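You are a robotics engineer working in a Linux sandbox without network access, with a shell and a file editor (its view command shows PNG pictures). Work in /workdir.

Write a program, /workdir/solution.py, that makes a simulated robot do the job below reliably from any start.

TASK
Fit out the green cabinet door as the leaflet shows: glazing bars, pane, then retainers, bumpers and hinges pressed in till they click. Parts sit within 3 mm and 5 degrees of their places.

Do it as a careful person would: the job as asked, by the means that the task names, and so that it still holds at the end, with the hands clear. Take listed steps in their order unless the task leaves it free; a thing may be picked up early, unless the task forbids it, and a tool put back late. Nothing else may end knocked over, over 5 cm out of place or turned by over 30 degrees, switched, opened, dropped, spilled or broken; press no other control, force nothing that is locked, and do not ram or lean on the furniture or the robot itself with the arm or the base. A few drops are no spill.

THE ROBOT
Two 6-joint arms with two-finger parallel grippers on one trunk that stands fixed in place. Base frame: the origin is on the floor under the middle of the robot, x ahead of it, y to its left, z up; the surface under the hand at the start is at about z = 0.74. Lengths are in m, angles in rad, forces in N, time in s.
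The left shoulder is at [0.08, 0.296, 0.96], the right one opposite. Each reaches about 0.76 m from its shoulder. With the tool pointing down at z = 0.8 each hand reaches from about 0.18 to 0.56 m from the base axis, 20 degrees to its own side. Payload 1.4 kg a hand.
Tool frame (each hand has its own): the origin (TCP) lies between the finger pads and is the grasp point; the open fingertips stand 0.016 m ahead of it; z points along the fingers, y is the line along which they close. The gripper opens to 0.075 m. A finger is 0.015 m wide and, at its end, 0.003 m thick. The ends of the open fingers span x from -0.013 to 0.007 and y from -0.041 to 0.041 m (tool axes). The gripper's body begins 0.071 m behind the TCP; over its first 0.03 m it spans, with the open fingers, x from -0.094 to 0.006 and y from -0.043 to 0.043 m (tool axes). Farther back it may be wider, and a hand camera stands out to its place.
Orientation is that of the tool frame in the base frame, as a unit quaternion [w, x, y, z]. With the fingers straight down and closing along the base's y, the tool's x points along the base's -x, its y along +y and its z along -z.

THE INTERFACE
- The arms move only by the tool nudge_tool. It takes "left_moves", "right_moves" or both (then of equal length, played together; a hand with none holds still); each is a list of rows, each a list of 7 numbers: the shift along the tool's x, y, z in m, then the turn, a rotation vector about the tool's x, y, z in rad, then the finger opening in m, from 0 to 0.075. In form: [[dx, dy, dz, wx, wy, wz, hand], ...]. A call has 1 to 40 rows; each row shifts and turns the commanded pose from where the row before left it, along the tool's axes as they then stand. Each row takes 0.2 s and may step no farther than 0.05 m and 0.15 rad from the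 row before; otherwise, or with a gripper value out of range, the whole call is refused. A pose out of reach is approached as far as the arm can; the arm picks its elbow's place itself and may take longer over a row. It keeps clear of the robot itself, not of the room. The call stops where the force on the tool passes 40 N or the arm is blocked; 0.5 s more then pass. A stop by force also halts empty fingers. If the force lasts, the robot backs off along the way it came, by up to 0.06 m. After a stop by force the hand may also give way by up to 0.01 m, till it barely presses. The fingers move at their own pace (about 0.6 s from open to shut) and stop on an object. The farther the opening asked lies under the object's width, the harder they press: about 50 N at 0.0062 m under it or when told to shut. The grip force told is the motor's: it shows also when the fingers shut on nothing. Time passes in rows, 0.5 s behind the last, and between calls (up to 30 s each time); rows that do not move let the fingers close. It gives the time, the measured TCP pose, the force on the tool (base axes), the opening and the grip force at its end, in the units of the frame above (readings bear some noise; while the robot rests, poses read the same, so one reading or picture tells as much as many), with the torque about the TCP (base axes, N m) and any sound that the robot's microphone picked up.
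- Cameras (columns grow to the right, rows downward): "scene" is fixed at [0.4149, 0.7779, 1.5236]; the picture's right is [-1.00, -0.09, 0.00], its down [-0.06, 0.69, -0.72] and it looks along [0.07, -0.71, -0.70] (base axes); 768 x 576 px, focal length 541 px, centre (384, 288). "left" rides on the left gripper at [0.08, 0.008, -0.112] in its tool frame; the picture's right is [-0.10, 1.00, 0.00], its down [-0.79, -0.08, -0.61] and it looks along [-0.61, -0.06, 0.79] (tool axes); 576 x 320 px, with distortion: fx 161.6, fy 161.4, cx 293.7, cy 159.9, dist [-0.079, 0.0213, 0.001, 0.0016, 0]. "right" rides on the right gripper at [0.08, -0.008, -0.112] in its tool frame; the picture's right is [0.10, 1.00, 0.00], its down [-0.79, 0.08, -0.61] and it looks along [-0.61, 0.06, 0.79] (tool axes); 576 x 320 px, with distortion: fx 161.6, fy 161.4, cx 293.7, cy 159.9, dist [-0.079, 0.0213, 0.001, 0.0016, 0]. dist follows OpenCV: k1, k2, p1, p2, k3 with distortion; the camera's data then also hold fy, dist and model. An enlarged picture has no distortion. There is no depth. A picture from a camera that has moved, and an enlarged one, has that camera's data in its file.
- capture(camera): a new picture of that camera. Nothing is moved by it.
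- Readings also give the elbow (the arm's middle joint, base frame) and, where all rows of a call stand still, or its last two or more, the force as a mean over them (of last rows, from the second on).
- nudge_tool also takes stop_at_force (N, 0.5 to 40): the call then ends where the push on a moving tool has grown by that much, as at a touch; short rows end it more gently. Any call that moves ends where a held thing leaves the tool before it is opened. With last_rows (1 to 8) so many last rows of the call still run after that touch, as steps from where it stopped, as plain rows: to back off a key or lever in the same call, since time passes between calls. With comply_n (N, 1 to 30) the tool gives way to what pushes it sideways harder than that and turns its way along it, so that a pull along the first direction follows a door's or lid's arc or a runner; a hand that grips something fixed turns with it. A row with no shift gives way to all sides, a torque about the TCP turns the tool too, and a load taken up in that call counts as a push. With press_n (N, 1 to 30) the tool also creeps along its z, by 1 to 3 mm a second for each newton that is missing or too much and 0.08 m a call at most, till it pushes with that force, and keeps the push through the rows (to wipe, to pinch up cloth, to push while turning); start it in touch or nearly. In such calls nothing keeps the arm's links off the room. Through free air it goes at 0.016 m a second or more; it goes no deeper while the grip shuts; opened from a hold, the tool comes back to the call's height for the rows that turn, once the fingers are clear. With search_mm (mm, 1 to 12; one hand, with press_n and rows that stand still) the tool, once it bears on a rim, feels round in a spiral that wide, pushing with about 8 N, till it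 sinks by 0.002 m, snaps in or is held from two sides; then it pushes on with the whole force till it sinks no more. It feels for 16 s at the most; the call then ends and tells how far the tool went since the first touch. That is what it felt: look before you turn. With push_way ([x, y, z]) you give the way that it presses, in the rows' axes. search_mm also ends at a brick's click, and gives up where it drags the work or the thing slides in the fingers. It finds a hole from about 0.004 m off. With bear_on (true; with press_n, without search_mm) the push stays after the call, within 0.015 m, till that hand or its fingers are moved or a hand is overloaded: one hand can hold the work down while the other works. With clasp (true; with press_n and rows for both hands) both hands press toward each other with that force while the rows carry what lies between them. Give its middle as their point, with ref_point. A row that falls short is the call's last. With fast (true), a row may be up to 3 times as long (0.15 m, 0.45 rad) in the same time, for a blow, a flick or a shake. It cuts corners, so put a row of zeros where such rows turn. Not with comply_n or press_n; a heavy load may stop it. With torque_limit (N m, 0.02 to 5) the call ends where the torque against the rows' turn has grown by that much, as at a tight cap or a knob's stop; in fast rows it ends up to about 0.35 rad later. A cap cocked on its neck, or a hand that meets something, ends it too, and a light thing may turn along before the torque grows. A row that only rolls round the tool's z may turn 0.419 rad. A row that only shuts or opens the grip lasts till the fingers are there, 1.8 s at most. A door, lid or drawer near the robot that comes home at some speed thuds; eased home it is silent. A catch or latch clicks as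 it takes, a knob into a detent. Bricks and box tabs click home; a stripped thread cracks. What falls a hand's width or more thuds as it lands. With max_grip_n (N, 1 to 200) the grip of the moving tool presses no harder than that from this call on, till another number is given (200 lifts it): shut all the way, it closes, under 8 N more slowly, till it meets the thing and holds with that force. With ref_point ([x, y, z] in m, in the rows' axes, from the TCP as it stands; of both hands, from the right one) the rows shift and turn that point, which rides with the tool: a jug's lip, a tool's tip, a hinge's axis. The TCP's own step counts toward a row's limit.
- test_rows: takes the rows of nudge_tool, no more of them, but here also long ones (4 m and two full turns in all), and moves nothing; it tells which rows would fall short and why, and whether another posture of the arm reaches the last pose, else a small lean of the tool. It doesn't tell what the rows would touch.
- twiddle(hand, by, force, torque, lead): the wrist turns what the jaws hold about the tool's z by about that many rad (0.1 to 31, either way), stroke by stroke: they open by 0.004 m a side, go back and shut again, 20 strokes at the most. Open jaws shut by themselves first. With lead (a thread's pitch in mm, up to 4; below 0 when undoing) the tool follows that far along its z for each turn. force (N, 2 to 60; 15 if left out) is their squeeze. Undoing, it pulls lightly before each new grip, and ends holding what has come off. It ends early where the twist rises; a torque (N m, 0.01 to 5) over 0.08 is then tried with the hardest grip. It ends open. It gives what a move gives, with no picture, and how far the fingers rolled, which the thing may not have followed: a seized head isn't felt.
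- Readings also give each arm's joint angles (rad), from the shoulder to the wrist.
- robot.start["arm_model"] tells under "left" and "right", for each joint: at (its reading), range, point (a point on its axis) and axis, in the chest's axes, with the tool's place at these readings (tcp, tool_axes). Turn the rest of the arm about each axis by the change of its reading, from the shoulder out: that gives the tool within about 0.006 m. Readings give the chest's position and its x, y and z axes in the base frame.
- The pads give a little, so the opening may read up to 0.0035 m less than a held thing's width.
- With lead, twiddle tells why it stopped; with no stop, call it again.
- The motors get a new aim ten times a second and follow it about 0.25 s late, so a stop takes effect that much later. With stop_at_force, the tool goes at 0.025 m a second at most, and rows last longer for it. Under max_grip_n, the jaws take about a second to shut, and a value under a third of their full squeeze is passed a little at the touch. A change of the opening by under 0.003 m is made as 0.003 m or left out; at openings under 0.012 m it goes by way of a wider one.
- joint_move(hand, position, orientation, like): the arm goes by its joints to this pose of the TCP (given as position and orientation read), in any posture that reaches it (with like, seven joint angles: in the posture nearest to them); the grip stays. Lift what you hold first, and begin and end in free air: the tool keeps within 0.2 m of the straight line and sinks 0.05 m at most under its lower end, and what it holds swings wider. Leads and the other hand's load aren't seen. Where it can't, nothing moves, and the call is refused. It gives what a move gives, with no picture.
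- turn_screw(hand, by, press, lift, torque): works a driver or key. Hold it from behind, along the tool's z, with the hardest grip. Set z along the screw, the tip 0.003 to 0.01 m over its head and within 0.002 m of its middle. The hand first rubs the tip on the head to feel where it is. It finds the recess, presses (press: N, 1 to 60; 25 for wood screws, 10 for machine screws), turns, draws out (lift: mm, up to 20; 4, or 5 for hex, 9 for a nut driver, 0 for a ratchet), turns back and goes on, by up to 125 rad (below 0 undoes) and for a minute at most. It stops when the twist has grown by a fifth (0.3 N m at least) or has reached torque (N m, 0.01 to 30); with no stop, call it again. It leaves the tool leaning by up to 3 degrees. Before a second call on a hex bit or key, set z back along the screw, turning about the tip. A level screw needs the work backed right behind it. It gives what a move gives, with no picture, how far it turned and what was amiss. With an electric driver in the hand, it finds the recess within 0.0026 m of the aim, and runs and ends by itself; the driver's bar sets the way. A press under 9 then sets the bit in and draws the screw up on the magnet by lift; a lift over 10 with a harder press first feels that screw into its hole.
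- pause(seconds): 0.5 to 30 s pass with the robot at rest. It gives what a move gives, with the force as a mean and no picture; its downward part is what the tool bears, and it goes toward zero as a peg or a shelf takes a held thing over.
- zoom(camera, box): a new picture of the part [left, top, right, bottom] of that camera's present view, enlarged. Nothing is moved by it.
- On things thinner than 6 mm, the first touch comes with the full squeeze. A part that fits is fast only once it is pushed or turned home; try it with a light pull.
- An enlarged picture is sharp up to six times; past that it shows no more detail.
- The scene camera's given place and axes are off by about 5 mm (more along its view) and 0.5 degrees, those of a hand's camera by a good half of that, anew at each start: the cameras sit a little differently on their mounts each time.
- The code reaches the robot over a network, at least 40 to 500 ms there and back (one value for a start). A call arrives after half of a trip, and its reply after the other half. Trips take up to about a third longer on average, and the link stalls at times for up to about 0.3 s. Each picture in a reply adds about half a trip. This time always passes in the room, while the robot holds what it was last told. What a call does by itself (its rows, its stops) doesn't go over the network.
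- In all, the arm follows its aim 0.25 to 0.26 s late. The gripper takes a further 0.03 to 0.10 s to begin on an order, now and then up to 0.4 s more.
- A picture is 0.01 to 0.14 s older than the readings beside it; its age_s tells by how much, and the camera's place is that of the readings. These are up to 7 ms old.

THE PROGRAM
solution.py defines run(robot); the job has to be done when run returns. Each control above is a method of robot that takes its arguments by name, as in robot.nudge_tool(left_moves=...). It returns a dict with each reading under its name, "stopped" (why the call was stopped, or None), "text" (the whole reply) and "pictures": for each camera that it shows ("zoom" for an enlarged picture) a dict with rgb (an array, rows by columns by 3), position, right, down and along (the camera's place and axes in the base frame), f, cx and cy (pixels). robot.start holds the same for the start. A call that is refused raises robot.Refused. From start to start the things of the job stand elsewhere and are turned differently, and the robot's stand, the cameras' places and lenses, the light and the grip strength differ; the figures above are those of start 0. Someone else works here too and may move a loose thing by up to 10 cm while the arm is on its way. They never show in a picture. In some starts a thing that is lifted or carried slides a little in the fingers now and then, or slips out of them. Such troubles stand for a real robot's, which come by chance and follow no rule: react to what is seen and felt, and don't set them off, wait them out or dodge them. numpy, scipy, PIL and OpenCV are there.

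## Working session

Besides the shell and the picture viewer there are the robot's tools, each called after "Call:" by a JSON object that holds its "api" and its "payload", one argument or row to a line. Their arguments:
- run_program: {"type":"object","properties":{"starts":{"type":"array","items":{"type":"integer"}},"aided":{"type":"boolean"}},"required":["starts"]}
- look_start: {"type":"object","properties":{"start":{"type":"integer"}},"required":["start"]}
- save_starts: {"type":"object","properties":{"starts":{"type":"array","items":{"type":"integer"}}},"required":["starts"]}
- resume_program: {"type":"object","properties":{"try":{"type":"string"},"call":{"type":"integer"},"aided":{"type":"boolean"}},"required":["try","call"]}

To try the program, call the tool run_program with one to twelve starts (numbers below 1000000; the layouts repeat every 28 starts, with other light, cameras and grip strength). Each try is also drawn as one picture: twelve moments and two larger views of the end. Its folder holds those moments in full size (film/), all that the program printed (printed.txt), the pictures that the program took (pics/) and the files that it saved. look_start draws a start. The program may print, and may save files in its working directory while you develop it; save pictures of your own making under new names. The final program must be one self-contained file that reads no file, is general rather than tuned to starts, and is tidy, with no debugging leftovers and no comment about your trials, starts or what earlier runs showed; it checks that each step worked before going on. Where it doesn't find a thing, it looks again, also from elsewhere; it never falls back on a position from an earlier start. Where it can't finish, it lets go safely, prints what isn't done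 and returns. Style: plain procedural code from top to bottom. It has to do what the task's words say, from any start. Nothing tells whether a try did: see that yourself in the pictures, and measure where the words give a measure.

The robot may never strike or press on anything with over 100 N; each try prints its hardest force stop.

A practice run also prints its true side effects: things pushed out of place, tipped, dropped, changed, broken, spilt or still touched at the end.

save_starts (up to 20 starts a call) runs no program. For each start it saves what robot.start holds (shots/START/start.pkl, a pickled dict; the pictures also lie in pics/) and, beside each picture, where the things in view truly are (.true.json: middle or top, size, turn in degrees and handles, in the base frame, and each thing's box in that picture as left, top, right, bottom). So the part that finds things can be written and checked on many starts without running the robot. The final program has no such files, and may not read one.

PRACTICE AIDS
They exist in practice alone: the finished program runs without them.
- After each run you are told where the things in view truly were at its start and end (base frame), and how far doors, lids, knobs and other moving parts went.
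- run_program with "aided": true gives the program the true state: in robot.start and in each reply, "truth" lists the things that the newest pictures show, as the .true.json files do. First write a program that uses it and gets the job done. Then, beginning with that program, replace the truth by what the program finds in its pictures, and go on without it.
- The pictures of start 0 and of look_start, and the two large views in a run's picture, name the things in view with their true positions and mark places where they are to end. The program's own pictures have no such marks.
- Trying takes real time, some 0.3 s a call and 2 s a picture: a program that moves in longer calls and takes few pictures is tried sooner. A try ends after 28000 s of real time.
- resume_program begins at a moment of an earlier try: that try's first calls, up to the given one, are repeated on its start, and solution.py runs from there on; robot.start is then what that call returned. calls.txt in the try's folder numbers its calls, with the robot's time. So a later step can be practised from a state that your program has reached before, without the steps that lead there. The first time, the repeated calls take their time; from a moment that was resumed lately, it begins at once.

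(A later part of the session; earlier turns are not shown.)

```bash
cd /workdir; cat src/c_arm.py
```

```text
# ---------------------------------------------------------------- the arms

JOINTS = [0, 1, 3, 4, 5, 6]
DEAD_BAND = np.array([4.5, 14.5, 9.5, 10.5, 9.5, 8.5]) * 1e-3 # rad that an aim leads its joint before friction gives
BACKLASH = np.array([3.3, 0, 0, 0, 1.3, 1.3]) * 1e-3      # rad, each way
STIFFNESS = np.array([80.0, 80, 80, 10, 10, 10])          # N m a rad
OPEN = 0.075
TABLE = 0.74
FINGERTIP = np.array([6, 0, 15.5]) * MM                 # the fingers' lowest corner when the tool leans
# What the readings get wrong: the base's pose, joint offsets, joint scales, sag and the tool's place.
ERROR_SPREAD = np.r_[0.05, 0.05, 0.008, 0.003, 0.003, 0.15, np.full(6, 0.05), np.full(6, 0.008),
                     0.01, 0.015, 0.01, 0.005, np.full(3, 0.002)]


def make_hand(robot, name):
    model = robot.start['arm_model'][name]
    chest = np.array(robot.start['chest position'])
    axes = np.array(model['axis'])[JOINTS]
    home = from_axes(model['tool_axes'], model['tcp'] + chest)
    at = np.array(model['at'])[JOINTS]
    lens = robot.start['pictures'][name]
    hand = dict(robot=robot, name=name, side=1 if name == 'left' else -1, at=at, home=home, lens=lens,
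                limits=np.array(model['range'])[JOINTS], points=np.array(model['point'])[JOINTS] + chest,
                axes=axes / np.linalg.norm(axes, axis=1)[:, None],
                mount=inv(home) @ from_axes([lens['right'], lens['down'], lens['along']], lens['position']),
                aim=at, aim_pose=home, q=at, slack=np.zeros(6), grip=OPEN, clicks=0, gain=np.ones(3),
                base=flat(0, 0, -TABLE), errors=np.zeros(len(ERROR_SPREAD)), sightings=[], fix=np.zeros(6),
                held=None, adrift=False)
    take_reading(hand, robot.start)
    return hand


def chain(hand, q):
    """The tool's pose in the base frame, and a point on each joint's axis with that axis."""
    T, points, axes = np.eye(4), [], []
    for point, axis, angle in zip(hand['points'], hand['axes'], q - hand['at']):
        points.append(apply(T, point))
        axes.append(T[:3, :3] @ axis)
        R = rot(axis * angle)
        T = T @ pose(R, point - R @ point)
    return T @ hand['home'], np.array(points), np.array(axes)


def jacobian(hand, q, point=(0, 0, 0), frame=np.eye(4)):
    T, points, axes = chain(hand, q)
    return np.vstack([frame[:3, :3] @ np.cross(axes, apply(T, point) - points).T, frame[:3, :3] @ axes.T])


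def true_angles(hand, q, errors):
    T, points, axes = chain(hand, q)
    lever = np.cross(apply(T, [-0.044, 0, -0.12]) - points, -UP)
    load = (lever * axes).sum(1)[1:5] / [0.3, 0.3, 0.12, 0.12]
    return q + errors[6:12] + errors[12:18] * (q - hand['at']) + np.r_[0, errors[18:22] * load, 0]


def modelled(hand, q, errors):
    """Where the tool is in the door's frame when its links stand at the read angles q."""
    base = moved(hand['base'], errors[:6])
    return base @ chain(hand, true_angles(hand, q, errors))[0] @ flat(*errors[22:])


def tool_at(hand, q):
    return shifted(modelled(hand, q, hand['errors']), hand['fix'])


def links(hand):
    return hand['q'] + hand['slack']


def tool(hand):
    return tool_at(hand, links(hand))


def camera(hand):
    return tool(hand) @ hand['mount']


def true_jacobian(hand, q, point=(0, 0, 0)):
    return jacobian(hand, true_angles(hand, q, hand['errors']), point, moved(hand['base'], hand['errors'][:6]))


def calibrate(hand):
    """Fit the arm's errors to all poses in which its camera has seen the door."""
    weight = 1 / np.array([0.001, 0.001, 0.001, 0.004, 0.004, 0.004])

    def misses(errors):
        seen = [gap(modelled(hand, q, errors), T) * weight for q, T in hand['sightings']]
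        return np.concatenate(seen + [errors / ERROR_SPREAD])

    for _ in range(2):
        errors = hand['errors']
        miss = misses(errors)
        J = np.array([misses(errors + step) - miss for step in np.eye(len(errors)) * 1e-5]).T / 1e-5
        hand['errors'] = errors - np.linalg.lstsq(J, miss, rcond=None)[0]


def solve(hand, goal, q=None):
    """The read angles that put the tool at the goal, or None if the arm cannot get there."""
    q = (hand['q'] if q is None else q).copy()
    low, high = hand['limits'][:, 0] + 0.04, hand['limits'][:, 1] - 0.01
    low[2] = 0.42
    for _ in range(40):
        miss = gap(tool_at(hand, q), goal)
        if np.abs(miss).max() < 2e-5:
            return q
        J = true_jacobian(hand, q)
        step = np.linalg.solve(J.T @ J + 1e-5 * np.eye(6), J.T @ miss)
        q = np.clip(q + step * min(1, 0.4 / np.abs(step).max()), low, high)
    return None


def leaning(point, yaw, tilt):
    """The tool with its fingertips at a point, facing along yaw and leaning back from upright by tilt."""
    R = rot([0, 0, yaw]) @ rot([0, -tilt, 0]) @ np.diag([-1.0, 1, -1])
    return pose(R, point - R @ FINGERTIP)


def from_base(hand, x, y, z, yaw, tilt):
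    """A tool pose given in the robot's base frame, with y and yaw (degrees) to the hand's own side."""
    base = moved(hand['base'], hand['errors'][:6])
    return base @ leaning(np.array([x, hand['side'] * y, z]), hand['side'] * np.radians(yaw), np.radians(tilt))


def outward(hand, point):
    """The yaw of the line from the arm's foot to a point."""
    foot = apply(moved(hand['base'], hand['errors'][:6]), hand['points'][0])
    return np.arctan2(point[1] - foot[1], point[0] - foot[0])


def take_reading(hand, reply):
    """Merge the read angles and the finer read position into one set of joint angles."""
    name = hand['name']
    q = np.array(reply[name + '_joint angles'])[JOINTS]
    read = pose(Rotation.from_quat(np.roll(reply[name + '_orientation'], -1)).as_matrix(), reply[name + '_position'])
    weight = np.array([6, 6, 6, 0.8, 0.8, 0.8])
    J = jacobian(hand, q) * weight[:, None]
    q = q + np.linalg.solve(J.T @ J + np.eye(6), J.T @ (gap(chain(hand, q)[0], read) * weight))
    hand['slack'] = np.clip(hand['slack'] - (q - hand['q']), -BACKLASH, BACKLASH)
    hand['clicks'] += 'snap' in reply['text'] or 'click' in reply['text']
    hand.update(q=q, width=reply[name + '_grip_width'], force=np.array(reply[name + '_wrist_force']))
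    note_reply(hand, reply)  #D


def play(hand, aims, **options):
    """Send the motors through these joint aims. False if the robot stopped or fell short on the way."""
    rows = []
    for aim in aims:
        start = hand['aim_pose']
        way = gap(start, chain(hand, aim)[0])
        count = int(max(np.linalg.norm(way[:3]) / 0.045, np.linalg.norm(way[3:]) / 0.14)) + 1
        for k in range(1, count + 1):
            following = shifted(start, way * k / count)
            rows.append([*between(hand['aim_pose'], following).tolist(), float(hand['grip'])])
            hand['aim_pose'] = following
        hand['aim'] = aim
    for first in range(0, len(rows), 40):
        reply = hand['robot'].nudge_tool(**{hand['name'] + '_moves': rows[first:first + 40]}, **options)
        take_reading(hand, reply)
        if reply['stopped'] or 'out of reach' in reply['text']:
            hand.update(aim=hand['q'], aim_pose=chain(hand, hand['q'])[0], adrift=True)
            return False
    return True


def reach(hand, goal, q=None):
    q = solve(hand, goal, q)
    if q is None:
        raise Trouble('a pose is out of reach')
    return q


def follow(hand, path, load=0.0):
    """Run through joint angles, leading each joint by its friction and by the load it is to bear."""
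    aims, lead, previous = [], hand['aim'] - hand['q'], links(hand)
    for q in path:
        moving = np.abs(q - previous) > 0.0003
        lead = np.where(moving, np.sign(q - previous) * (DEAD_BAND + BACKLASH), np.clip(lead, -0.6 * DEAD_BAND, 0.6 * DEAD_BAND))
        aims.append(q + lead - np.where(moving, 0, hand['slack']) + load)
        previous = q
    return play(hand, aims)


def load_for(hand, point, force, torque=(0, 0, 0)):
    """How far the aims must lead the soft joints for a point of the tool to push with this force."""
    return true_jacobian(hand, hand['q'], point).T @ np.r_[force, torque] / STIFFNESS


def eased(count):
    return (1 - np.cos(np.pi * np.arange(1, count + 1) / count)) / 2


def reset_aim(hand):
    """Stops and changes of grip can shift the motors' aim, so give it anew. The hand must be in free air."""
    T = chain(hand, hand['q'])[0]
    hand.update(aim=hand['q'], aim_pose=T, adrift=False)
    take_reading(hand, hand['robot'].joint_move(hand=hand['name'], position=T[:3, 3].tolist(), like=np.insert(hand['q'], 2, 0).tolist(),
                                                orientation=np.roll(Rotation.from_matrix(T[:3, :3]).as_quat(), 1).tolist()))


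def travel(hand, goal):
    """Go to a far pose by the joints."""
    if hand['adrift']:
        reset_aim(hand)
    hand['fix'] = np.zeros(6)
    start, end = links(hand), reach(hand, goal)
    count = int(max(np.abs(end - start).max() / 0.075, np.linalg.norm(gap(tool(hand), goal)[:3]) / 0.025)) + 2
    follow(hand, [start + (end - start) * k for k in eased(count)])
    log('  travel lead', (hand['aim'] - hand['q']) * 1e3) if (np.abs(hand['aim'] - hand['q']) > 2.5 * DEAD_BAND).any() else None  #D


def glide(hand, goal, step=0.012):
    """Go to a near pose in a straight line."""
    start, path = tool(hand), [links(hand)]
    way = gap(start, goal)
    for k in eased(int(max(np.linalg.norm(way[:3]) / step, np.linalg.norm(way[3:]) / 0.06)) + 2):
        path.append(reach(hand, shifted(start, way * k), path[-1]))
    follow(hand, path[1:])


def fine_angles(hand, goal, point):
    """Angles that put a point of the tool where the goal has it, leaving the two coarsest joints as they stand."""
    q, coarse, fine = reach(hand, goal), [0, 2], [1, 3, 4, 5]
    J = true_jacobian(hand, q, point) * np.array([1, 1, 1, 0.03, 0.03, 0.1])[:, None]
    change = np.zeros(6)
    change[coarse] = (links(hand) - q)[coarse]
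    change[fine] = np.linalg.lstsq(J[:, fine], -J @ change, rcond=None)[0]
    return q + change


def come_down(hand, goal, point, above, below):
    """Line the tool up over the goal and lower it steadily. Friction allows no small steps, so all have a run-up."""
    if np.linalg.norm(gap(tool(hand), raised(goal, above))[:2]) > 0.003:
        glide(hand, raised(goal, above))
    for _ in range(3):
        q = fine_angles(hand, goal, point)
        off = np.abs(q - links(hand)) > np.array([np.inf] * 4 + [0.002, 0.003])
        if off.any():
            back = np.where(off, q - DEAD_BAND - 0.02, hand['q'])
            play(hand, [back, back, np.where(off, q + DEAD_BAND + BACKLASH, hand['q'])])
    high, low = (np.r_[fine_angles(hand, raised(goal, height), point)[:4], links(hand)[4:]] for height in (above + 0.004, -below))
    count = int((above + below) / 0.002) + 3
    follow(hand, [high] + [high + (low - high) * k / count for k in range(count + 1)])


def set_grip(hand, opening):
    hand.update(grip=opening, adrift=True)
    play(hand, [hand['q']])
```

```bash
cd /workdir; cat src/d_see.py src/e_look.py
```

```text
# ---------------------------------------------------------------- matching shapes to pictures

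WOOD_RGB = np.array([175.0, 130.0, 78.0])


def project(picture, points):
    return points[..., :2] / np.maximum(points[..., 2:], 1e-3) * picture['f'] + picture['centre']


def rays(picture, pixels):
    return np.c_[(pixels - picture['centre']) / picture['f'], np.ones(len(pixels))]


def appearance(rgb):
    level = np.log(rgb + 6)
    return np.stack([1 - (level[..., 0] - level[..., 2]) / 0.77, level[..., 1] - np.log(136)], -1)


def entry(solid, eye, directions):
    """How far along each ray it enters the convex solid."""
    planes = solid['planes']
    rate = planes[:, :3] @ directions.T
    rate[rate == 0] = 1e-12
    t = -(planes[:, :3] @ eye + planes[:, 3])[:, None] / rate
    near, far = np.where(rate < 0, t, 0).max(0), np.where(rate > 0, t, np.inf).min(0)
    if 'round' in solid:
        off = eye[:2] - solid['round'][:2]
        a, b = directions[:, 0] ** 2 + directions[:, 1] ** 2 + 1e-12, directions[:, :2] @ off
        root = np.sqrt(np.maximum(b * b - a * (off @ off - solid['round'][2] ** 2), 0))
        near, far = np.maximum(near, (-b - root) / a), np.minimum(far, (-b + root) / a)
    return np.where((near < far) & (near > 0), near, np.inf)


def cast(bodies, directions):
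    """Depth and look of what each ray meets. A body is a shape and its pose before the camera."""
    depth, look = np.full(len(directions), np.inf), np.full(len(directions), WOOD)
    glass = depth.copy()
    for shape, T in bodies:
        eye, local = inv(T)[:3, 3], directions @ T[:3, :3]
        for solid in shape:
            t = entry(solid, eye, local)
            if solid['look'] == GLASS:
                glass = np.minimum(glass, t)
                continue
            hit = np.flatnonzero(t < depth)
            on_top = eye[2] + t[hit] * local[hit, 2] > solid['corners'][-1, 2] - 2e-5
            look[hit] = np.where(on_top, solid['look'], SIDE_LOOK.get(solid['look'], solid['look']))
            depth[hit] = t[hit]
    look[(glass < depth) & (look == WOOD)] = GLASS
    return depth, look


def outline(shape, eye):
    """Points along all edges of a shape, and the edges' directions there."""
    points, tangents = [], []
    for solid in shape:
        lines = list(solid['lines'])
        if 'round' in solid:
            x, y, r, low, high = solid['round']
            a = np.linspace(0, 2 * np.pi, int(2 * np.pi * r / (0.5 * MM)), endpoint=False)
            for z in (low, high):
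                points.append(np.c_[x + r * np.cos(a), y + r * np.sin(a), np.full(len(a), z)])
                tangents.append(np.c_[-np.sin(a), np.cos(a), 0 * a])
            toward = np.arctan2(eye[1] - y, eye[0] - x)
            aside = np.arccos(min(1, r / np.hypot(eye[0] - x, eye[1] - y)))
            for b in (toward - aside, toward + aside):
                lines.append([np.array([x + r * np.cos(b), y + r * np.sin(b), z]) for z in (low, high)])
        for p, q in lines:
            count = int(np.linalg.norm(q - p) / (0.7 * MM)) + 1
            points.append(p + np.outer((np.arange(count) + 0.5) / count, q - p))
            tangents.append(np.tile((q - p) / np.linalg.norm(q - p), (count, 1)))
    return np.vstack(points), np.vstack(tangents)


def visible_edges(picture, shape, T, others):
    """The edge points that show in the picture: point, pixel, normal and the looks on both sides."""
    points, tangents = outline(shape, inv(T)[:3, 3])
    seen = apply(T, points)
    pixels = project(picture, seen)
    size = np.array(picture['rgb'].shape[1::-1])
    keep = (seen[:, 2] > 0.02) & (pixels > 6).all(1) & (pixels < size - 7).all(1)
    points, seen, pixels = points[keep], seen[keep], pixels[keep]
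    along = project(picture, seen + 1e-5 * tangents[keep] @ T[:3, :3].T) - pixels
    along /= np.linalg.norm(along, axis=1)[:, None] + 1e-12
    bodies = [(shape, T)] + others
    cells = np.c_[pixels // 4, seen[:, 2] // 0.003, np.arctan2(along[:, 1], along[:, 0]) % np.pi // 0.5]
    keep = np.unique(cells @ [1, 1e3, 1e6, 1e9], return_index=True)[1]
    keep = keep[cast(bodies, rays(picture, pixels[keep]))[0] > seen[keep, 2] - 0.7 * MM]
    points, pixels, normals = points[keep], pixels[keep], along[keep, ::-1] * [1, -1]
    look = cast(bodies, rays(picture, np.vstack([pixels + k * normals for k in (-2.5, -0.15, 0.15, 2.5)])))[1].reshape(4, -1)
    keep = (look[0] == look[1]) & (look[2] == look[3]) & (look[1] != look[2]) & (look < HAND).all(0)
    return points[keep], pixels[keep], normals[keep], look[1, keep], look[2, keep]


def find_edges(picture, pixels, normals, inner, outer, reach):
    """How far along its normal each edge really lies, and whether it was found at all."""
    s = np.arange(-reach - 3, reach + 3.01, 0.5)
    profile = 0
    for k in (-1.2, 0, 1.2):
        at = ((pixels + k * normals[:, ::-1] * [1, -1])[:, None] + s[:, None] * normals[:, None]).astype(np.float32)
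        profile = profile + cv2.remap(picture['rgb'], at[..., 0], at[..., 1], cv2.INTER_CUBIC, borderMode=cv2.BORDER_REPLICATE) / 3
    profile = np.maximum(profile, 0)
    looks = appearance(profile)
    before, after = looks[:, :-10], looks[:, 10:]
    inner, outer = LOOKS[inner][:, None], LOOKS[outer][:, None]
    wanted = (outer - inner)[..., :2]
    telling = wanted / (outer ** 2 + inner ** 2)[..., 2:]
    step = ((after - before) * telling).sum(2) / (wanted * telling).sum(2)
    unlike = (((after - outer[..., :2]) / outer[..., 2:]) ** 2 + ((before - inner[..., :2]) / inner[..., 2:]) ** 2).sum(2) / 6
    change = profile[:, 8:] - profile[:, :-8]
    slope = ((profile[:, 6:-2] + profile[:, 5:-3] - profile[:, 3:-5] - profile[:, 2:-6]) * change).sum(2)
    slope /= np.linalg.norm(change, axis=2) + 1
    middle = slope[:, 1:-1]
    peak = (middle >= slope[:, :-2]) & (middle > slope[:, 2:]) & (middle > 6) & (step > 0.25)
    score = peak * np.minimum(step, 1) * np.sqrt(np.abs(middle)) / (1 + unlike) / (1 + 0.5 * (s[5:-5] / reach) ** 2)
    i, j = np.arange(len(pixels)), score.argmax(1) + 1
    a, b, c = slope[i, j - 1], slope[i, j], slope[i, j + 1]
    return s[j + 4] + 0.25 * (c - a) / np.maximum(2 * b - a - c, 1e-6), score.max(1) > 0


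def match(pictures, shape, guess, spread, others, reaches, riders=(), start=None):
    """Fit a shape's pose before the camera to its edges in pictures taken from one place.

    spread is the guess's uncertainty along the shape's axes, others are bodies that stay put and riders
    bodies that move with it. Gives the pose, its information matrix and the share of edges that agree.
    """
    T = guess if start is None else start
    prior = np.diag(1 / np.square(spread)) if np.ndim(spread) == 1 else np.linalg.inv(spread)
    for reach in reaches:
        found, expected = [np.zeros((0, 7))], 0
        for picture in pictures:
            around = list(others) + [(rider, T @ place) for rider, place in riders]
            points, pixels, normals, inner, outer = visible_edges(picture, shape, T, around)
            if len(points):
                offset, ok = find_edges(picture, pixels, normals, inner, outer, reach)
                edges = pixels + offset[:, None] * normals
                picture['dbg'][id(shape)] = (pixels, edges, ok)  #D
                slack = np.maximum(1, picture['f'] * 0.22 * MM / apply(T, points)[:, 2:])
                found.append(np.c_[points, rays(picture, edges)[:, :2], normals * picture['f'] / slack][ok])
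                expected += len(points)
        points, edges, normals = np.split(np.vstack(found), [3, 5], axis=1)
        if len(points) < 6:
            return dict(pose=T, info=prior, share=0.0, count=0)
        for scale in np.geomspace(reach, max(reach / 6, 0.6), 8):
            seen = apply(T, points)
            miss = ((edges - seen[:, :2] / seen[:, 2:]) * normals).sum(1)
            pull = np.c_[normals, -(normals * seen[:, :2]).sum(1) / seen[:, 2]] / seen[:, 2:] @ T[:3, :3]
            J = np.c_[pull, np.cross(points, pull)]
            weight = 1 / (1 + (miss / scale) ** 2) ** 2 / max(scale, 1.5) ** 2
            info = J.T @ (J * weight[:, None]) + prior
            T = moved(T, np.linalg.solve(info, J.T @ (weight * miss) + prior @ between(T, guess)))
    count = int((np.abs(miss) < 1.5).sum())
    return dict(pose=T, info=info, share=count / expected, count=count)


def surface_map(picture, kind):
    """1 where a pixel has the colour of that kind of surface."""
    rgb = cv2.GaussianBlur(picture['rgb'], (0, 0), 0.7)
    cool, bright = np.moveaxis(appearance(rgb), -1, 0)
    green = np.log((rgb[..., 1] + 6) / (rgb[..., 0] + 6))
    masks = {GREEN: (cool > 0.6) & (cool < 2) & (bright < -0.4) & (green > 0.1),
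             BLUE: (cool > 1.9) & (rgb[..., 2] > 1.2 * rgb[..., 1]),
             WHITE: (cool > 0.55) & (cool < 1.3) & (bright > 0.05),
             GREY: (cool > 0.7) & (cool < 1.6) & (bright > -0.9) & (bright < 0.2) & (green < 0.14),
             METAL: (cool > 0.5) & (cool < 1.4) & (bright > -0.5)}
    return masks[kind].astype(np.float32)


def candidates(picture, camera, shape, kind, level, yaws, hidden, cell, count):
    """Likely poses of a shape that stands on the table, from a top view of its colour at one level."""
    half = int(0.5 / cell)
    ground = (np.mgrid[-half:half + 1, -half:half + 1].T * cell).reshape(-1, 2)
    ahead = camera[:2, 2] / np.linalg.norm(camera[:2, 2])
    ground = ground + camera[:2, 3] + 0.2 * ahead
    pixels = project(picture, apply(inv(camera), np.c_[ground, np.full(len(ground), level)]))
    pixels = pixels.reshape(2 * half + 1, -1, 2).astype(np.float32)
    evidence = 2 * surface_map(picture, kind) - 1
    height, width = evidence.shape
    coarse = np.mgrid[1:width:4, 1:height:4].T
    covered = np.isfinite(cast(hidden, rays(picture, coarse.reshape(-1, 2)))[0]).reshape(coarse.shape[:2])
    evidence[cv2.resize(covered.astype(np.uint8), (width, height), interpolation=cv2.INTER_NEAREST) > 0] = 0
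    top_view = cv2.remap(evidence, pixels[..., 0], pixels[..., 1], cv2.INTER_LINEAR)
    solids = [s for s in shape if s['look'] == kind and s['corners'][-1, 2] > 0.005 * (kind != BLUE)]
    radius = int(max(np.linalg.norm(s['corners'][:, :2], axis=1).max() for s in solids) / cell) + 7
    grid = (np.mgrid[-radius:radius + 1, -radius:radius + 1].T * cell).reshape(-1, 2)
    best, best_yaw = np.full(top_view.shape, -1.0), np.zeros(top_view.shape)
    for yaw in yaws:
        local = np.c_[grid @ rot([0, 0, yaw])[:2, :2], np.full(len(grid), -1e3)]
        inside = np.isfinite(cast([(solids, flat(0, 0, -1e3))], local)[0]).reshape(2 * radius + 1, -1)
        distance = cv2.distanceTransform((~inside).astype(np.uint8), cv2.DIST_L2, 3)
        rim = (distance > 2) & (distance < 6)
        score = cv2.filter2D(top_view, -1, (inside / inside.sum() - rim / rim.sum()).astype(np.float32) / 2)
        best_yaw[score > best], best = yaw, np.maximum(best, score)
    found = []
    while len(found) < count and best.max() > 0.3:
        row, column = np.unravel_index(best.argmax(), best.shape)
        found.append((flat(*ground[row * (2 * half + 1) + column], 0, best_yaw[row, column]), best.max()))
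        cv2.circle(best, (int(column), int(row)), 12, -1, -1)
    return found


# ---------------------------------------------------------------- looking

def snap(hand, window):
    """An enlarged picture of a window of the hand's camera, balanced on the table's colour."""
    shot = hand['robot'].zoom(camera=hand['name'], box=[float(k) for k in window])['pictures']['zoom']
    sample = shot['rgb'][::4, ::4].reshape(-1, 3) + 1.0
    wood = sample[(sample[:, 0] > 1.5 * sample[:, 2]) & (sample[:, 0] > sample[:, 1]) & (sample[:, 0] > 70)]
    if len(wood) > 0.15 * len(sample):
        hand['gain'] = WOOD_RGB / np.median(wood, axis=0)
    picture = dict(rgb=(shot['rgb'] * hand['gain']).astype(np.float32), f=shot['f'],
                   centre=np.array([shot['cx'], shot['cy']]) - 0.5)
    note_picture(hand, picture, shot)  #D
    return picture


def whole_view(hand):
    height, width = hand['lens']['rgb'].shape[:2]
    return snap(hand, [0, 0, width, height])


def close_up(hand, points, margin):
    """A picture of just these points of the door's frame, with a margin in pixels."""
    lens = hand['lens']
    size = np.array(lens['rgb'].shape[1::-1])
    seen = apply(inv(camera(hand)), np.atleast_2d(points))
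    seen[:, 2] = np.maximum(seen[:, 2], np.maximum(0.02, np.linalg.norm(seen[:, :2], axis=1) / 2.2))
    K = np.array([[lens['f'], 0, lens['cx']], [0, lens['fy'], lens['cy']], [0, 0, 1]])
    pixels = cv2.projectPoints(seen, np.zeros(3), np.zeros(3), K, np.array(lens['dist'], float))[0][:, 0]
    low, high = np.clip(pixels.min(0) - margin, 0, size), np.clip(pixels.max(0) + margin, 0, size)
    half = size / 2 * np.clip(((high - low) / size).max(), 1 / 6, 1)
    middle = np.clip((low + high) / 2, half, size - half)
    return snap(hand, np.clip(np.r_[middle - half, middle + half], 0, np.r_[size, size]))


def own_bodies(hand):
    """The gripper and what it holds, as its camera sees them."""
    T = inv(hand['mount'])
    held = hand['held']
    return [(gripper_shape(hand['width']), T)] + ([(held['kind']['shape'], T @ held['pose'])] if held else [])


def sight_door(hand, fitted, pictures, spread=(0.004, 0.015), reaches=(10, 5, 3, 2), learn=False):
    """Correct the hand's idea of its pose by the door in these pictures."""
    view = camera(hand)
    lever = np.eye(6)
    lever[:3, 3:] = np.cross(view[:3, 3], np.eye(3)).T
    covariance = lever @ np.diag(np.repeat(spread, 3) ** 2) @ lever.T
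    fit = match(pictures, DOOR, inv(view), covariance, own_bodies(hand), reaches, riders=fitted)
    seen = inv(fit['pose']) @ inv(hand['mount'])
    log('  door', round(fit['share'], 2), fit['count'], gap(tool(hand), seen) * 1e3)  #D
    if fit['share'] < 0.45 or fit['count'] < 80:
        return False
    if learn:
        hand['sightings'].append((links(hand), seen))
        calibrate(hand)
    hand['fix'] = gap(modelled(hand, links(hand), hand['errors']), seen)
    return True


def fingertip_pixels(pictures):
    """The two fingertips, which stay dark in all pictures while the room behind them changes."""
    first = pictures[0]
    brightest = 0
    for picture in pictures:
        shift = np.c_[np.eye(2), first['centre'] - picture['centre']]
        brightest = np.maximum(brightest, cv2.warpAffine(picture['rgb'][..., 0], shift, first['rgb'].shape[1::-1],
                                                         borderMode=cv2.BORDER_REPLICATE))
    brightest = cv2.GaussianBlur(brightest, (0, 0), 0.8)
    dark = brightest < (np.percentile(brightest, 4) + np.median(brightest)) / 2
    labels = cv2.connectedComponents(cv2.morphologyEx(dark.astype(np.uint8), cv2.MORPH_OPEN, np.ones((3, 3))))[1]
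    touching = np.bincount(labels[-3], minlength=3)
    tips = []
    for label in np.argsort(-touching[1:])[:2] + 1:
        rows, columns = np.nonzero(labels == label)
        if touching[label] < 20:
            return None
        tips.append([columns[rows < rows.min() + 4].mean(), rows.min() - 0.5])
    return np.array(sorted(tips))


def place_camera(hand, pictures):
    """Find the camera's true place on the gripper from where it sees the open fingertips."""
    tips = fingertip_pixels(pictures)
    if tips is None:
        return False
    directions = rays(pictures[0], tips) @ hand['mount'][:3, :3].T
    across = [np.eye(3) - np.outer(d, d) / (d @ d) for d in directions]
    ends = [FINGERTIP + [0, s * (hand['width'] / 2 + 1.3 * MM), 0] for s in (-1, 1)]
    place = np.linalg.solve(sum(across), sum(A @ end for A, end in zip(across, ends)))
    log('mount', tips.ravel(), (place - hand['mount'][:3, 3]) @ hand['mount'][:3, :3] * 1e3, [round(float(np.linalg.norm(A @ (end - place))) * 1e3, 2) for A, end in zip(across, ends)])  #D
    if np.linalg.norm(place - hand['mount'][:3, 3]) > 0.04 or np.linalg.norm(across[0] @ (ends[0] - place)) > 0.001:
        return False
    change = flat(*(hand['mount'][:3, 3] - place))
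    hand['mount'] = pose(hand['mount'][:3, :3], place)
    hand['sightings'] = [(q, T @ change) for q, T in hand['sightings']]
    return True


def find_door(hand):
    """Look for the door from above and make its frame the hand's frame."""
    for view in ((0.40, 0.06, 1.0, -30, 12), (0.36, 0.10, 0.96, -20, 20), (0.42, 0.2, 1.0, -50, 20), (0.40, 0.3, 1.0, 0, 15)):
        travel(hand, from_base(hand, *view))
        picture, eye, fits = whole_view(hand), camera(hand), []
        for place, _ in candidates(picture, eye, DOOR, GREEN, TOP * MM, np.radians(range(0, 180, 12)), own_bodies(hand), 0.005, 2):
            for turn in (0, np.pi):
                guess = inv(eye) @ place @ flat(0, 0, 0, turn)
                fits.append(match([picture], DOOR, guess, [0.04] * 3 + [0.12] * 3, own_bodies(hand), (20, 12, 8, 5, 3, 2)))
        log('door fits', [(round(f['share'], 2), f['count']) for f in fits])  #D
        fit = max(fits, key=lambda f: f['count'], default=None)
        if fit and fit['share'] > 0.6 and fit['count'] > 200:
            door = eye @ fit['pose']
            hand['base'] = inv(flat(door[0, 3], door[1, 3], 0, yaw_of(door))) @ hand['base']
            hand['sightings'].append((links(hand), inv(fit['pose']) @ inv(hand['mount'])))
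            calibrate(hand)
            return
    raise Trouble('the door was not found')


def get_bearings(hand):
    """Find the door, then learn the arm's errors and its camera's place from several views of it."""
    find_door(hand)
    views = ((0.40, 0.08, 0.88, -25, 12), (0.47, 0.06, 0.88, -75, 30), (0.43, 0.03, 0.86, 0, 33),
             (0.50, 0.02, 0.88, -35, 47), (0.40, 0.14, 0.92, -50, 35))
    fingers, placed = [], False
    for k, view in enumerate(views + views):
        if k >= len(views) and placed and len(hand['sightings']) >= 4:
            break
        travel(hand, from_base(hand, *view))
        pictures = [whole_view(hand)]
        if sight_door(hand, [], pictures, (0.015, 0.05), (16, 10, 6, 3)):
            pictures.append(close_up(hand, [[x, y, 0.02] for x in (-0.02, 0.13) for y in (-0.12, 0.12)], 0))
            sight_door(hand, [], pictures, reaches=(4, 3, 2), learn=True)
        if not placed:
            x, y = hand['lens']['cx'], hand['lens']['cy']
            fingers.append(snap(hand, [x - 90, y - 62, x + 90, y + 38]))
            placed = len(fingers) >= 4 and place_camera(hand, fingers)
    if not placed or len(hand['sightings']) < 4:
        raise Trouble('the %s hand could not get its bearings' % hand['name'])
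    calibrate(hand)
    log('errors', hand['errors'] * 1e3, 'door in base', inv(moved(hand['base'], hand['errors'][:6]))[:3, 3] * 1e3)  #D
    for q, T in hand['sightings']: log('  res', gap(modelled(hand, q, hand['errors']), T) * 1e3)  #D


def park(hand):
    travel(hand, from_base(hand, 0.32, 0.42, 0.98, 25, 10))
```

```bash
cd /workdir; cat src/f_pick.py; cat dev/e10.py dev/e8.py; cat src/*dbg* dev/dbg.py 2>/dev/null; cat dev/build.py
```

```text
# ---------------------------------------------------------------- finding and picking up

def part_kind(name, shape, colour, level, rest, yaws, grip, width, opening):
    """level: the height of its coloured face; rest: the height at which it waits; grip: where the fingertips go."""
    return dict(name=name, shape=shape, colour=colour, level=level * MM, rest=rest * MM, yaws=np.radians(yaws),
                grip=np.array(grip) * MM, width=width * MM, opening=opening * MM,
                corners=np.vstack([solid['corners'] for solid in shape]))


KINDS = {kind['name']: kind for kind in (
    part_kind('long bar', LONG_BAR, GREEN, 12, 0, range(0, 180, 3), (-70, 0, 2), 14, 24),
    part_kind('short bar', SHORT_BAR, GREEN, 12, 0, range(0, 180, 4), (-30, 0, 2), 14, 24),
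    part_kind('pane', PANE, BLUE, 4, 0, range(0, 180, 10), (0, 0, 9), 3, 24),
    part_kind('retainer', RETAINER, WHITE, 20, 6, [0], (-1, 0, 17), 14, 26),
    part_kind('bumper', BUMPER, GREY, 24, 6, [0], (-1, 0, 14), 16, 28),
    part_kind('hinge', HINGE, METAL, 13.5, 0, range(0, 360, 12), (4, 0, 45), 16, 30))}
CARRY = 0.1
SURVEY_VIEWS = ((0.38, 0.3, 0.97, 0, 8), (0.48, 0.3, 0.97, 0, 18), (0.52, 0.38, 0.97, 10, 22), (0.44, 0.16, 0.98, -20, 15))


def surroundings(hand, fitted):
    """The gripper, the door and the parts fitted to it, as the camera sees them."""
    T = inv(camera(hand))
    return own_bodies(hand) + [(DOOR, T)] + [(shape, T @ place) for shape, place in fitted]


def facing(hand, kind, place):
    """The same place of a part, with its x as near to the arm's own direction as its symmetry allows."""
    yaw, out = yaw_of(place), outward(hand, place[:3, 3])
    if len(kind['yaws']) == 1:
        yaw = out
    elif kind['name'] != 'hinge' and np.cos(yaw - out) < 0:
        yaw += np.pi
    return flat(*place[:3, 3], yaw)


def sight_part(hand, kind, guess, pictures, fitted, reaches):
    """Where a resting part is, if it is near the guess."""
    eye = camera(hand)
    spread = [0.008, 0.008, 0.002, 0.005, 0.005, 0.1 if len(kind['yaws']) > 1 else 1e-4]
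    riders = [(BLOCK_TOP, np.eye(4))] if kind['rest'] else []
    fit = match(pictures, kind['shape'], inv(eye) @ guess, spread, surroundings(hand, fitted), reaches, riders)
    log('  part', round(fit['share'], 2), fit['count'], (eye @ fit['pose'])[:3, 3] * 1e3, between(guess, eye @ fit['pose']) * 1e3)  #D
    return eye @ fit['pose'] if fit['share'] > 0.65 and fit['count'] >= 10 else None


def find(hand, kind, fitted):
    """The place of the nearest loose part of this kind."""
    for view in SURVEY_VIEWS:
        travel(hand, from_base(hand, *view))
        height, width = hand['lens']['rgb'].shape[:2]
        picture = snap(hand, [width / 4, 0, 3 * width / 4, height / 2])
        found = []
        for place, score in candidates(picture, camera(hand), kind['shape'], kind['colour'], kind['level'], kind['yaws'],
                                       own_bodies(hand), 0.002, 6):
            taken = [other for _, other in fitted if np.linalg.norm(other[:2, 3] - place[:2, 3]) < 0.02]
            if score > 0.7 and not taken and (abs(place[0, 3]) > 0.13 or abs(place[1, 3]) > 0.18):
                place = sight_part(hand, kind, raised(place, kind['rest']), [picture], fitted, (8, 5, 3, 2))
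                found += [] if place is None else [place]
        if found:
            return found[0] if kind['colour'] == GREEN else min(found, key=lambda place: place[0, 3])
    raise Trouble('no %s was found' % kind['name'])


def grasp_of(kind, place, tilt):
    return leaning(apply(place, kind['grip']), yaw_of(place), tilt)


def choose_tilt(hand, kind, places):
    """The least lean of the tool with which the arm reaches the part at all these places, with some to spare."""
    for tilt in np.radians(range(26, 66, 2)):
        grasps = [raised(grasp_of(kind, place, tilt), height) for place in places for height in (0, CARRY)]
        if all(solve(hand, grasp, hand['at']) is not None for grasp in grasps):
            return tilt + np.radians(3)
    raise Trouble('the %s is out of reach' % kind['name'])


def sight_held(hand, pictures, fitted, reaches=(12, 8, 5, 3, 2)):
    """Correct the hand's idea of how the part sits in its fingers."""
    held = hand['held']
    hand['held'] = None
    others = surroundings(hand, fitted)
    hand['held'] = held
    spread = [0.004, 0.001, 0.003, 0.015, 0.05, 0.015 if len(held['kind']['yaws']) > 1 else 1e-4]
    fit = match(pictures, held['kind']['shape'], inv(hand['mount']) @ held['pose'], spread, others, reaches)
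    log('  held', round(fit['share'], 2), fit['count'], between(held['pose'], hand['mount'] @ fit['pose']) * 1e3)  #D
    if fit['share'] < 0.4:
        return False
    held['pose'] = hand['mount'] @ fit['pose']
    return True


def held_pose(hand):
    return tool(hand) @ hand['held']['pose']


def holding_at(hand, place):
    """The tool's pose that puts the held part at this place."""
    return place @ inv(hand['held']['pose'])


def pick(hand, kind, target, fitted):
    """Find a part and lift it, in a grip with which it can be set on the target."""
    place = facing(hand, kind, find(hand, kind, fitted))
    tilt = choose_tilt(hand, kind, [place, target])
    log('PICK', kind['name'], place[:3, 3] * 1e3, 'yaw', round(np.degrees(yaw_of(place))), 'tilt', round(np.degrees(tilt)))  #D
    hand['grip'] = kind['opening']
    travel(hand, raised(grasp_of(kind, place, tilt), CARRY))
    for height, reaches in ((0.035 + (kind['name'] == 'hinge') * 0.02, (20, 12, 8, 5, 3)), (0.006, (12, 8, 5, 3))):
        glide(hand, raised(grasp_of(kind, place, tilt), height))
        place = sight_part(hand, kind, place, [close_up(hand, apply(place, kind['corners']), 12)], fitted, reaches)
        if place is None:
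            raise Trouble('the %s is no longer where it was' % kind['name'])
        place = flat(*place[:3, 3], yaw_of(place))
    grasp = grasp_of(kind, place, tilt)
    come_down(hand, grasp, FINGERTIP, 0.006, 0)
    log('  grasp miss', between(place, tool(hand) @ inv(grasp) @ place) * 1e3)  #D
    local = inv(tool(hand)) @ place
    set_grip(hand, 0.0)
    log('  width', hand['width'], hand['reply'][hand['name'] + '_grip_force'], local[:3, 3] * 1e3)  #D
    if abs(hand['width'] - kind['width'] + 0.001) > 0.003:
        raise Trouble('the fingers missed the %s' % kind['name'])
    pitch = np.arctan2(local[0, 2], local[2, 2])
    hand['held'] = dict(kind=kind, pose=pose(rot([0, pitch, 0]), local[:3, 3] * [1, 0, 1]))
    glide(hand, raised(grasp, 0.03))
    glide(hand, raised(grasp, CARRY), 0.02)
    sight_held(hand, [close_up(hand, apply(held_pose(hand), kind['corners']), 12)], fitted)


def look(hand, target, fitted):
    kind = hand['held']['kind']
    near = np.array([[kind['corners'][:, 0].min(), y, z] for y in (-0.02, 0.02) for z in (0, 0.012)] + [[0, 0, 0.012]])
    pics = [whole_view(hand), close_up(hand, np.r_[apply(held_pose(hand), near), apply(raised(target, 0.012), near)], 5)]
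    sight_door(hand, fitted, pics); sight_held(hand, pics, fitted)
    log('  at', between(target, held_pose(hand)) * 1e3, 'truth', true_part(kind['name'], target[:3, 3]))

def ends(hand, target):
    half = hand['held']['kind']['corners'][:, 0].max()
    p = apply(inv(target) @ held_pose(hand), [[-half, 0, 0], [half, 0, 0]]) - [[-half, 0, 0], [half, 0, 0]]
    return p * 1e3

def run(robot):
    left, right = make_hand(robot, 'left'), make_hand(robot, 'right')
    park(right); get_bearings(left); fitted = []
    hand = left
    for name, target in (('long bar', flat(0, 0, 0.005, -np.pi / 2)), ('short bar', flat(0, -0.041, 0.005))):
        kind = KINDS[name]
        try:
            pick(hand, kind, target, fitted)
        except Trouble as e:
            log('TROUBLE', e); set_grip(left, 0.03); glide(left, raised(tool(left), 0.08)); pick(hand, kind, target, fitted)
        travel(hand, holding_at(hand, raised(target, CARRY)))
        glide(hand, holding_at(hand, raised(target, 0.04))); look(hand, target, fitted)
        checkpoint(name[:4], left, right, target, fitted)
        point = hand['held']['pose'][:3, 3]; half = kind['corners'][:, 0].max()
        for trial in range(2):
            glide(hand, holding_at(hand, raised(target, 0.023))); look(hand, target, fitted)
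            come_down(hand, holding_at(hand, raised(target @ flat(0.0015, 0, 0), 0.015)), point, 0.008, 0.004)
            log('LAND', *ends(hand, target))
            for k in range(15):
                a = 0.002 + 0.002 * (k // 5)
                dx, dy, dyaw = [(0, 1, 0), (-1, -1, 0), (-2, 0, 0), (-1, 0, 1), (-1, 0, -1)][k % 5]
                z = (inv(target) @ held_pose(hand))[2, 3]
                goal = holding_at(hand, target @ flat(dx * a, dy * a, z, dyaw * a / half * 1.5))
                q0, q1 = links(hand), reach(hand, goal)
                follow(hand, [q0 + (q1 - q0) * s for s in (0.33, 0.66, 1)], load_for(hand, point, [0, 0, -2.5]))
                log('  rub', dx, dy, dyaw, a * 1e3, *ends(hand, target))
                if ends(hand, target)[:, 2].max() < 3: break
            look(hand, target, fitted)
        set_grip(hand, kind['opening']); hand['held'] = None
        glide(hand, raised(tool(hand), 0.04)); whole_view(hand); glide(hand, raised(tool(hand), 0.06), 0.02)
        log('  truth', true_part(kind['name'], target[:3, 3]))
        fitted.append((kind['shape'], target))
def bear(hand, goal, point, force, lead):
    q = solve(hand, goal)
    return q + lead + true_jacobian(hand, q, point).T @ np.r_[force, 0, 0, 0] / STIFFNESS

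def look(hand, target, fitted):
    kind = hand['held']['kind']
    pics = [whole_view(hand), close_up(hand, np.r_[apply(held_pose(hand), kind['corners']), apply(target, kind['corners'])], 10)]
    sight_door(hand, fitted, pics); sight_held(hand, pics[1:], fitted)
    log('  at', between(target, held_pose(hand)) * 1e3, 'truth', true_part(kind['name'], target[:3, 3]))

def run(robot):
    left, right = make_hand(robot, 'left'), make_hand(robot, 'right')
    park(right); get_bearings(left); fitted = []
    hand = left
    for name, xy in (('retainer', (0.087, 0)), ('bumper', (-0.105, 0.155))):
        kind = KINDS[name]; target = facing(left, kind, flat(*xy, 0.012))
        try:
            pick(hand, kind, target, fitted)
        except Trouble as e:
            log('TROUBLE', e); set_grip(left, 0.03); glide(left, raised(tool(left), 0.08)); pick(hand, kind, target, fitted)
        travel(hand, holding_at(hand, raised(target, CARRY)))
        for h in (0.03, 0.015):
            glide(hand, holding_at(hand, raised(target, h))); look(hand, target, fitted)
        checkpoint(name, left, right, target)
        for dx, dy in ((0, 2), (-2, 0), (2, 0), (-2, -1.5), (-2, 1), (-4, 0), (0, 0), (0, 0)):
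            off = target @ flat(dx * MM, dy * MM, 0)
            glide(hand, holding_at(hand, raised(off, 0.015)))
            settle(hand, holding_at(hand, raised(off, 0.014)), 0.0007, 3)
            log('TRY', dx, dy, between(target, held_pose(hand))[:3] * 1e3)
            for h in (0.008, 0.004, 0.0):
                glide(hand, holding_at(hand, raised(off, h)), 0.002)
                log('  down', round(h * 1e3), between(target, held_pose(hand))[:3] * 1e3, hand['force'][2])
            if dy == 2: look(hand, target, fitted)
            if hand['clicks'] or (dx, dy) == (0, 0) and held_pose(hand)[2, 3] < 0.019: break
        q = solve(hand, holding_at(hand, target)); point = hand['held']['pose'][:3, 3]
        for f in (6, 9, 12, 16, 20):
            n = hand['clicks']
            play(hand, [bear(hand, holding_at(hand, target), point, [0, 0, -k], 0) for k in np.r_[np.arange(3, f, 3), f, f, f, np.arange(f - 4, 2, -4), 2]])
            log('  press', f, between(target, held_pose(hand)) * 1e3, hand['force'])
            if hand['clicks'] > n: break
        hand['clicks'] = 0
        look(hand, target, fitted)
        set_grip(hand, kind['opening']); hand['held'] = None
        glide(hand, raised(tool(hand), 0.04)); close_up(hand, apply(target, kind['corners']), 15)
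        log('  truth', true_part(kind['name'], target[:3, 3]))
        glide(hand, raised(tool(hand), 0.06), 0.02)
        fitted.append((kind['shape'], target))
import pickle, time, os
np.set_printoptions(precision=1, suppress=True, linewidth=220)
LOGF = open('log.txt' if os.path.exists('.link') else os.devnull, 'a')
DBG = dict(calls=0, pics=[], clock=0, n=0)
def log(*a):
    print(f"{DBG['calls']}/{DBG['clock']:.0f}s", ' '.join(' '.join(str(k).split(' ')).replace('  ', ' ').replace('  ', ' ').replace('[ ', '[') for k in a), file=LOGF, flush=True)
def note_reply(hand, reply):
    hand['reply'] = reply
    if 'truth' in reply: DBG['truth'] = reply['truth']
    if 'arm_model' in reply: return
    DBG['calls'] += 1; DBG['clock'] = reply['clock']
    extra = [l for l in reply['text'].split('\n') if not l.startswith(('left_', 'right_', 'chest', 'clock', 'left joints', 'right joints', 'stops so far', 'stopped in'))]
    if extra or reply['stopped']: log('  !!', reply['stopped'], extra)
def note_picture(hand, picture, shot):
    DBG['calls'] += 1
    picture['dbg'] = {}; picture['n'] = DBG['calls']
    os.makedirs('my', exist_ok=True)
    pickle.dump(dict(raw=cv2.imencode('.png', shot['rgb'])[1], f=picture['f'], centre=picture['centre'], hand=dump_hand(hand)), open(f"my/{DBG['calls']:04d}.pkl", 'wb'))
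    DBG['pics'].append(picture); flush_pics(8)
def dump_hand(hand):
    d = {k: v for k, v in hand.items() if k not in ('robot', 'reply')}
    d['lens'] = dict(d['lens'], rgb=np.broadcast_to(np.uint8(0), d['lens']['rgb'].shape[:2] + (0,)))
    return d
def draw(picture, k=1.5):
    im = cv2.resize(np.clip(picture['rgb'], 0, 255).astype(np.uint8)[..., ::-1], None, fx=k, fy=k, interpolation=cv2.INTER_CUBIC)
    for d in picture['dbg'].values():
        for u, v, ok in zip(*d):
            cv2.circle(im, tuple(np.round(((u + .5) * k - .5) * 8).astype(int)), 7, (0, 255, 0) if ok and np.linalg.norm(u - v) < 1.5 else (0, 0, 255), -1, cv2.LINE_AA, 3)
    return im
def flush_pics(keep=0):
    while len(DBG['pics']) > keep:
        p = DBG['pics'].pop(0); cv2.imwrite(f"my/{p['n']:04d}.jpg", draw(p), [cv2.IMWRITE_JPEG_QUALITY, 88])
def load_pic(path):
    d = pickle.load(open(path, 'rb'))
    return dict(rgb=(cv2.imdecode(d['raw'], 1) * d['hand']['gain']).astype(np.float32), f=d['f'], centre=d['centre'], dbg={}), d['hand']


def checkpoint(tag, *state):
    pickle.dump((DBG['calls'], [dump_hand(s) if isinstance(s, dict) and 'robot' in s else s for s in state]), open(f'ck_{tag}.pkl', 'wb'))
    log('CHECKPOINT', tag, DBG['calls'])
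def restore(robot, path):
    DBG['calls'], state = pickle.load(open(path, 'rb'))
    for s in state:
        if isinstance(s, dict) and 'mount' in s:
            s['robot'] = robot
            if s['held']: s['held']['kind'] = KINDS[s['held']['kind']['name']]
    return state
def true_part(name, near):
    things = [t for t in DBG.get('truth', []) if name.split()[-1] in t['name']]
    if not things: return None
    t = min(things, key=lambda t: np.linalg.norm(np.array(t['centre']) - [0.535, -0.05, 0.74] - near))
    return (np.array(t['centre']) - [0.535, -0.05, 0.74]) * 1e3, t['yaw'], t['tilt']
import sys, glob, re
mode = sys.argv[1]
files = sorted(glob.glob('/workdir/src/*.py'))
parts = [open(f).read() for f in files]
if mode == 'final':
    text = ''.join(l for l in ''.join(parts).splitlines(True) if not l.rstrip().endswith('#D'))
    open('/workdir/solution.py', 'w').write(text.rstrip() + '\n')
else:
    text = parts[0] + open('/workdir/dev/dbg.py').read() + ''.join(parts[1:])
    open('/workdir/dev/lib.py', 'w').write(text)
    if mode != 'lib':
        text += ''.join(open(f).read() for f in sys.argv[2:])
        text += '''
_run = run
def run(robot):
    try:
        _run(robot)
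    finally:
        flush_pics()
'''
        open('/workdir/solution.py', 'w').write(text)
compile(text, 'solution.py', 'exec')
print(len(text.splitlines()), 'lines')
```

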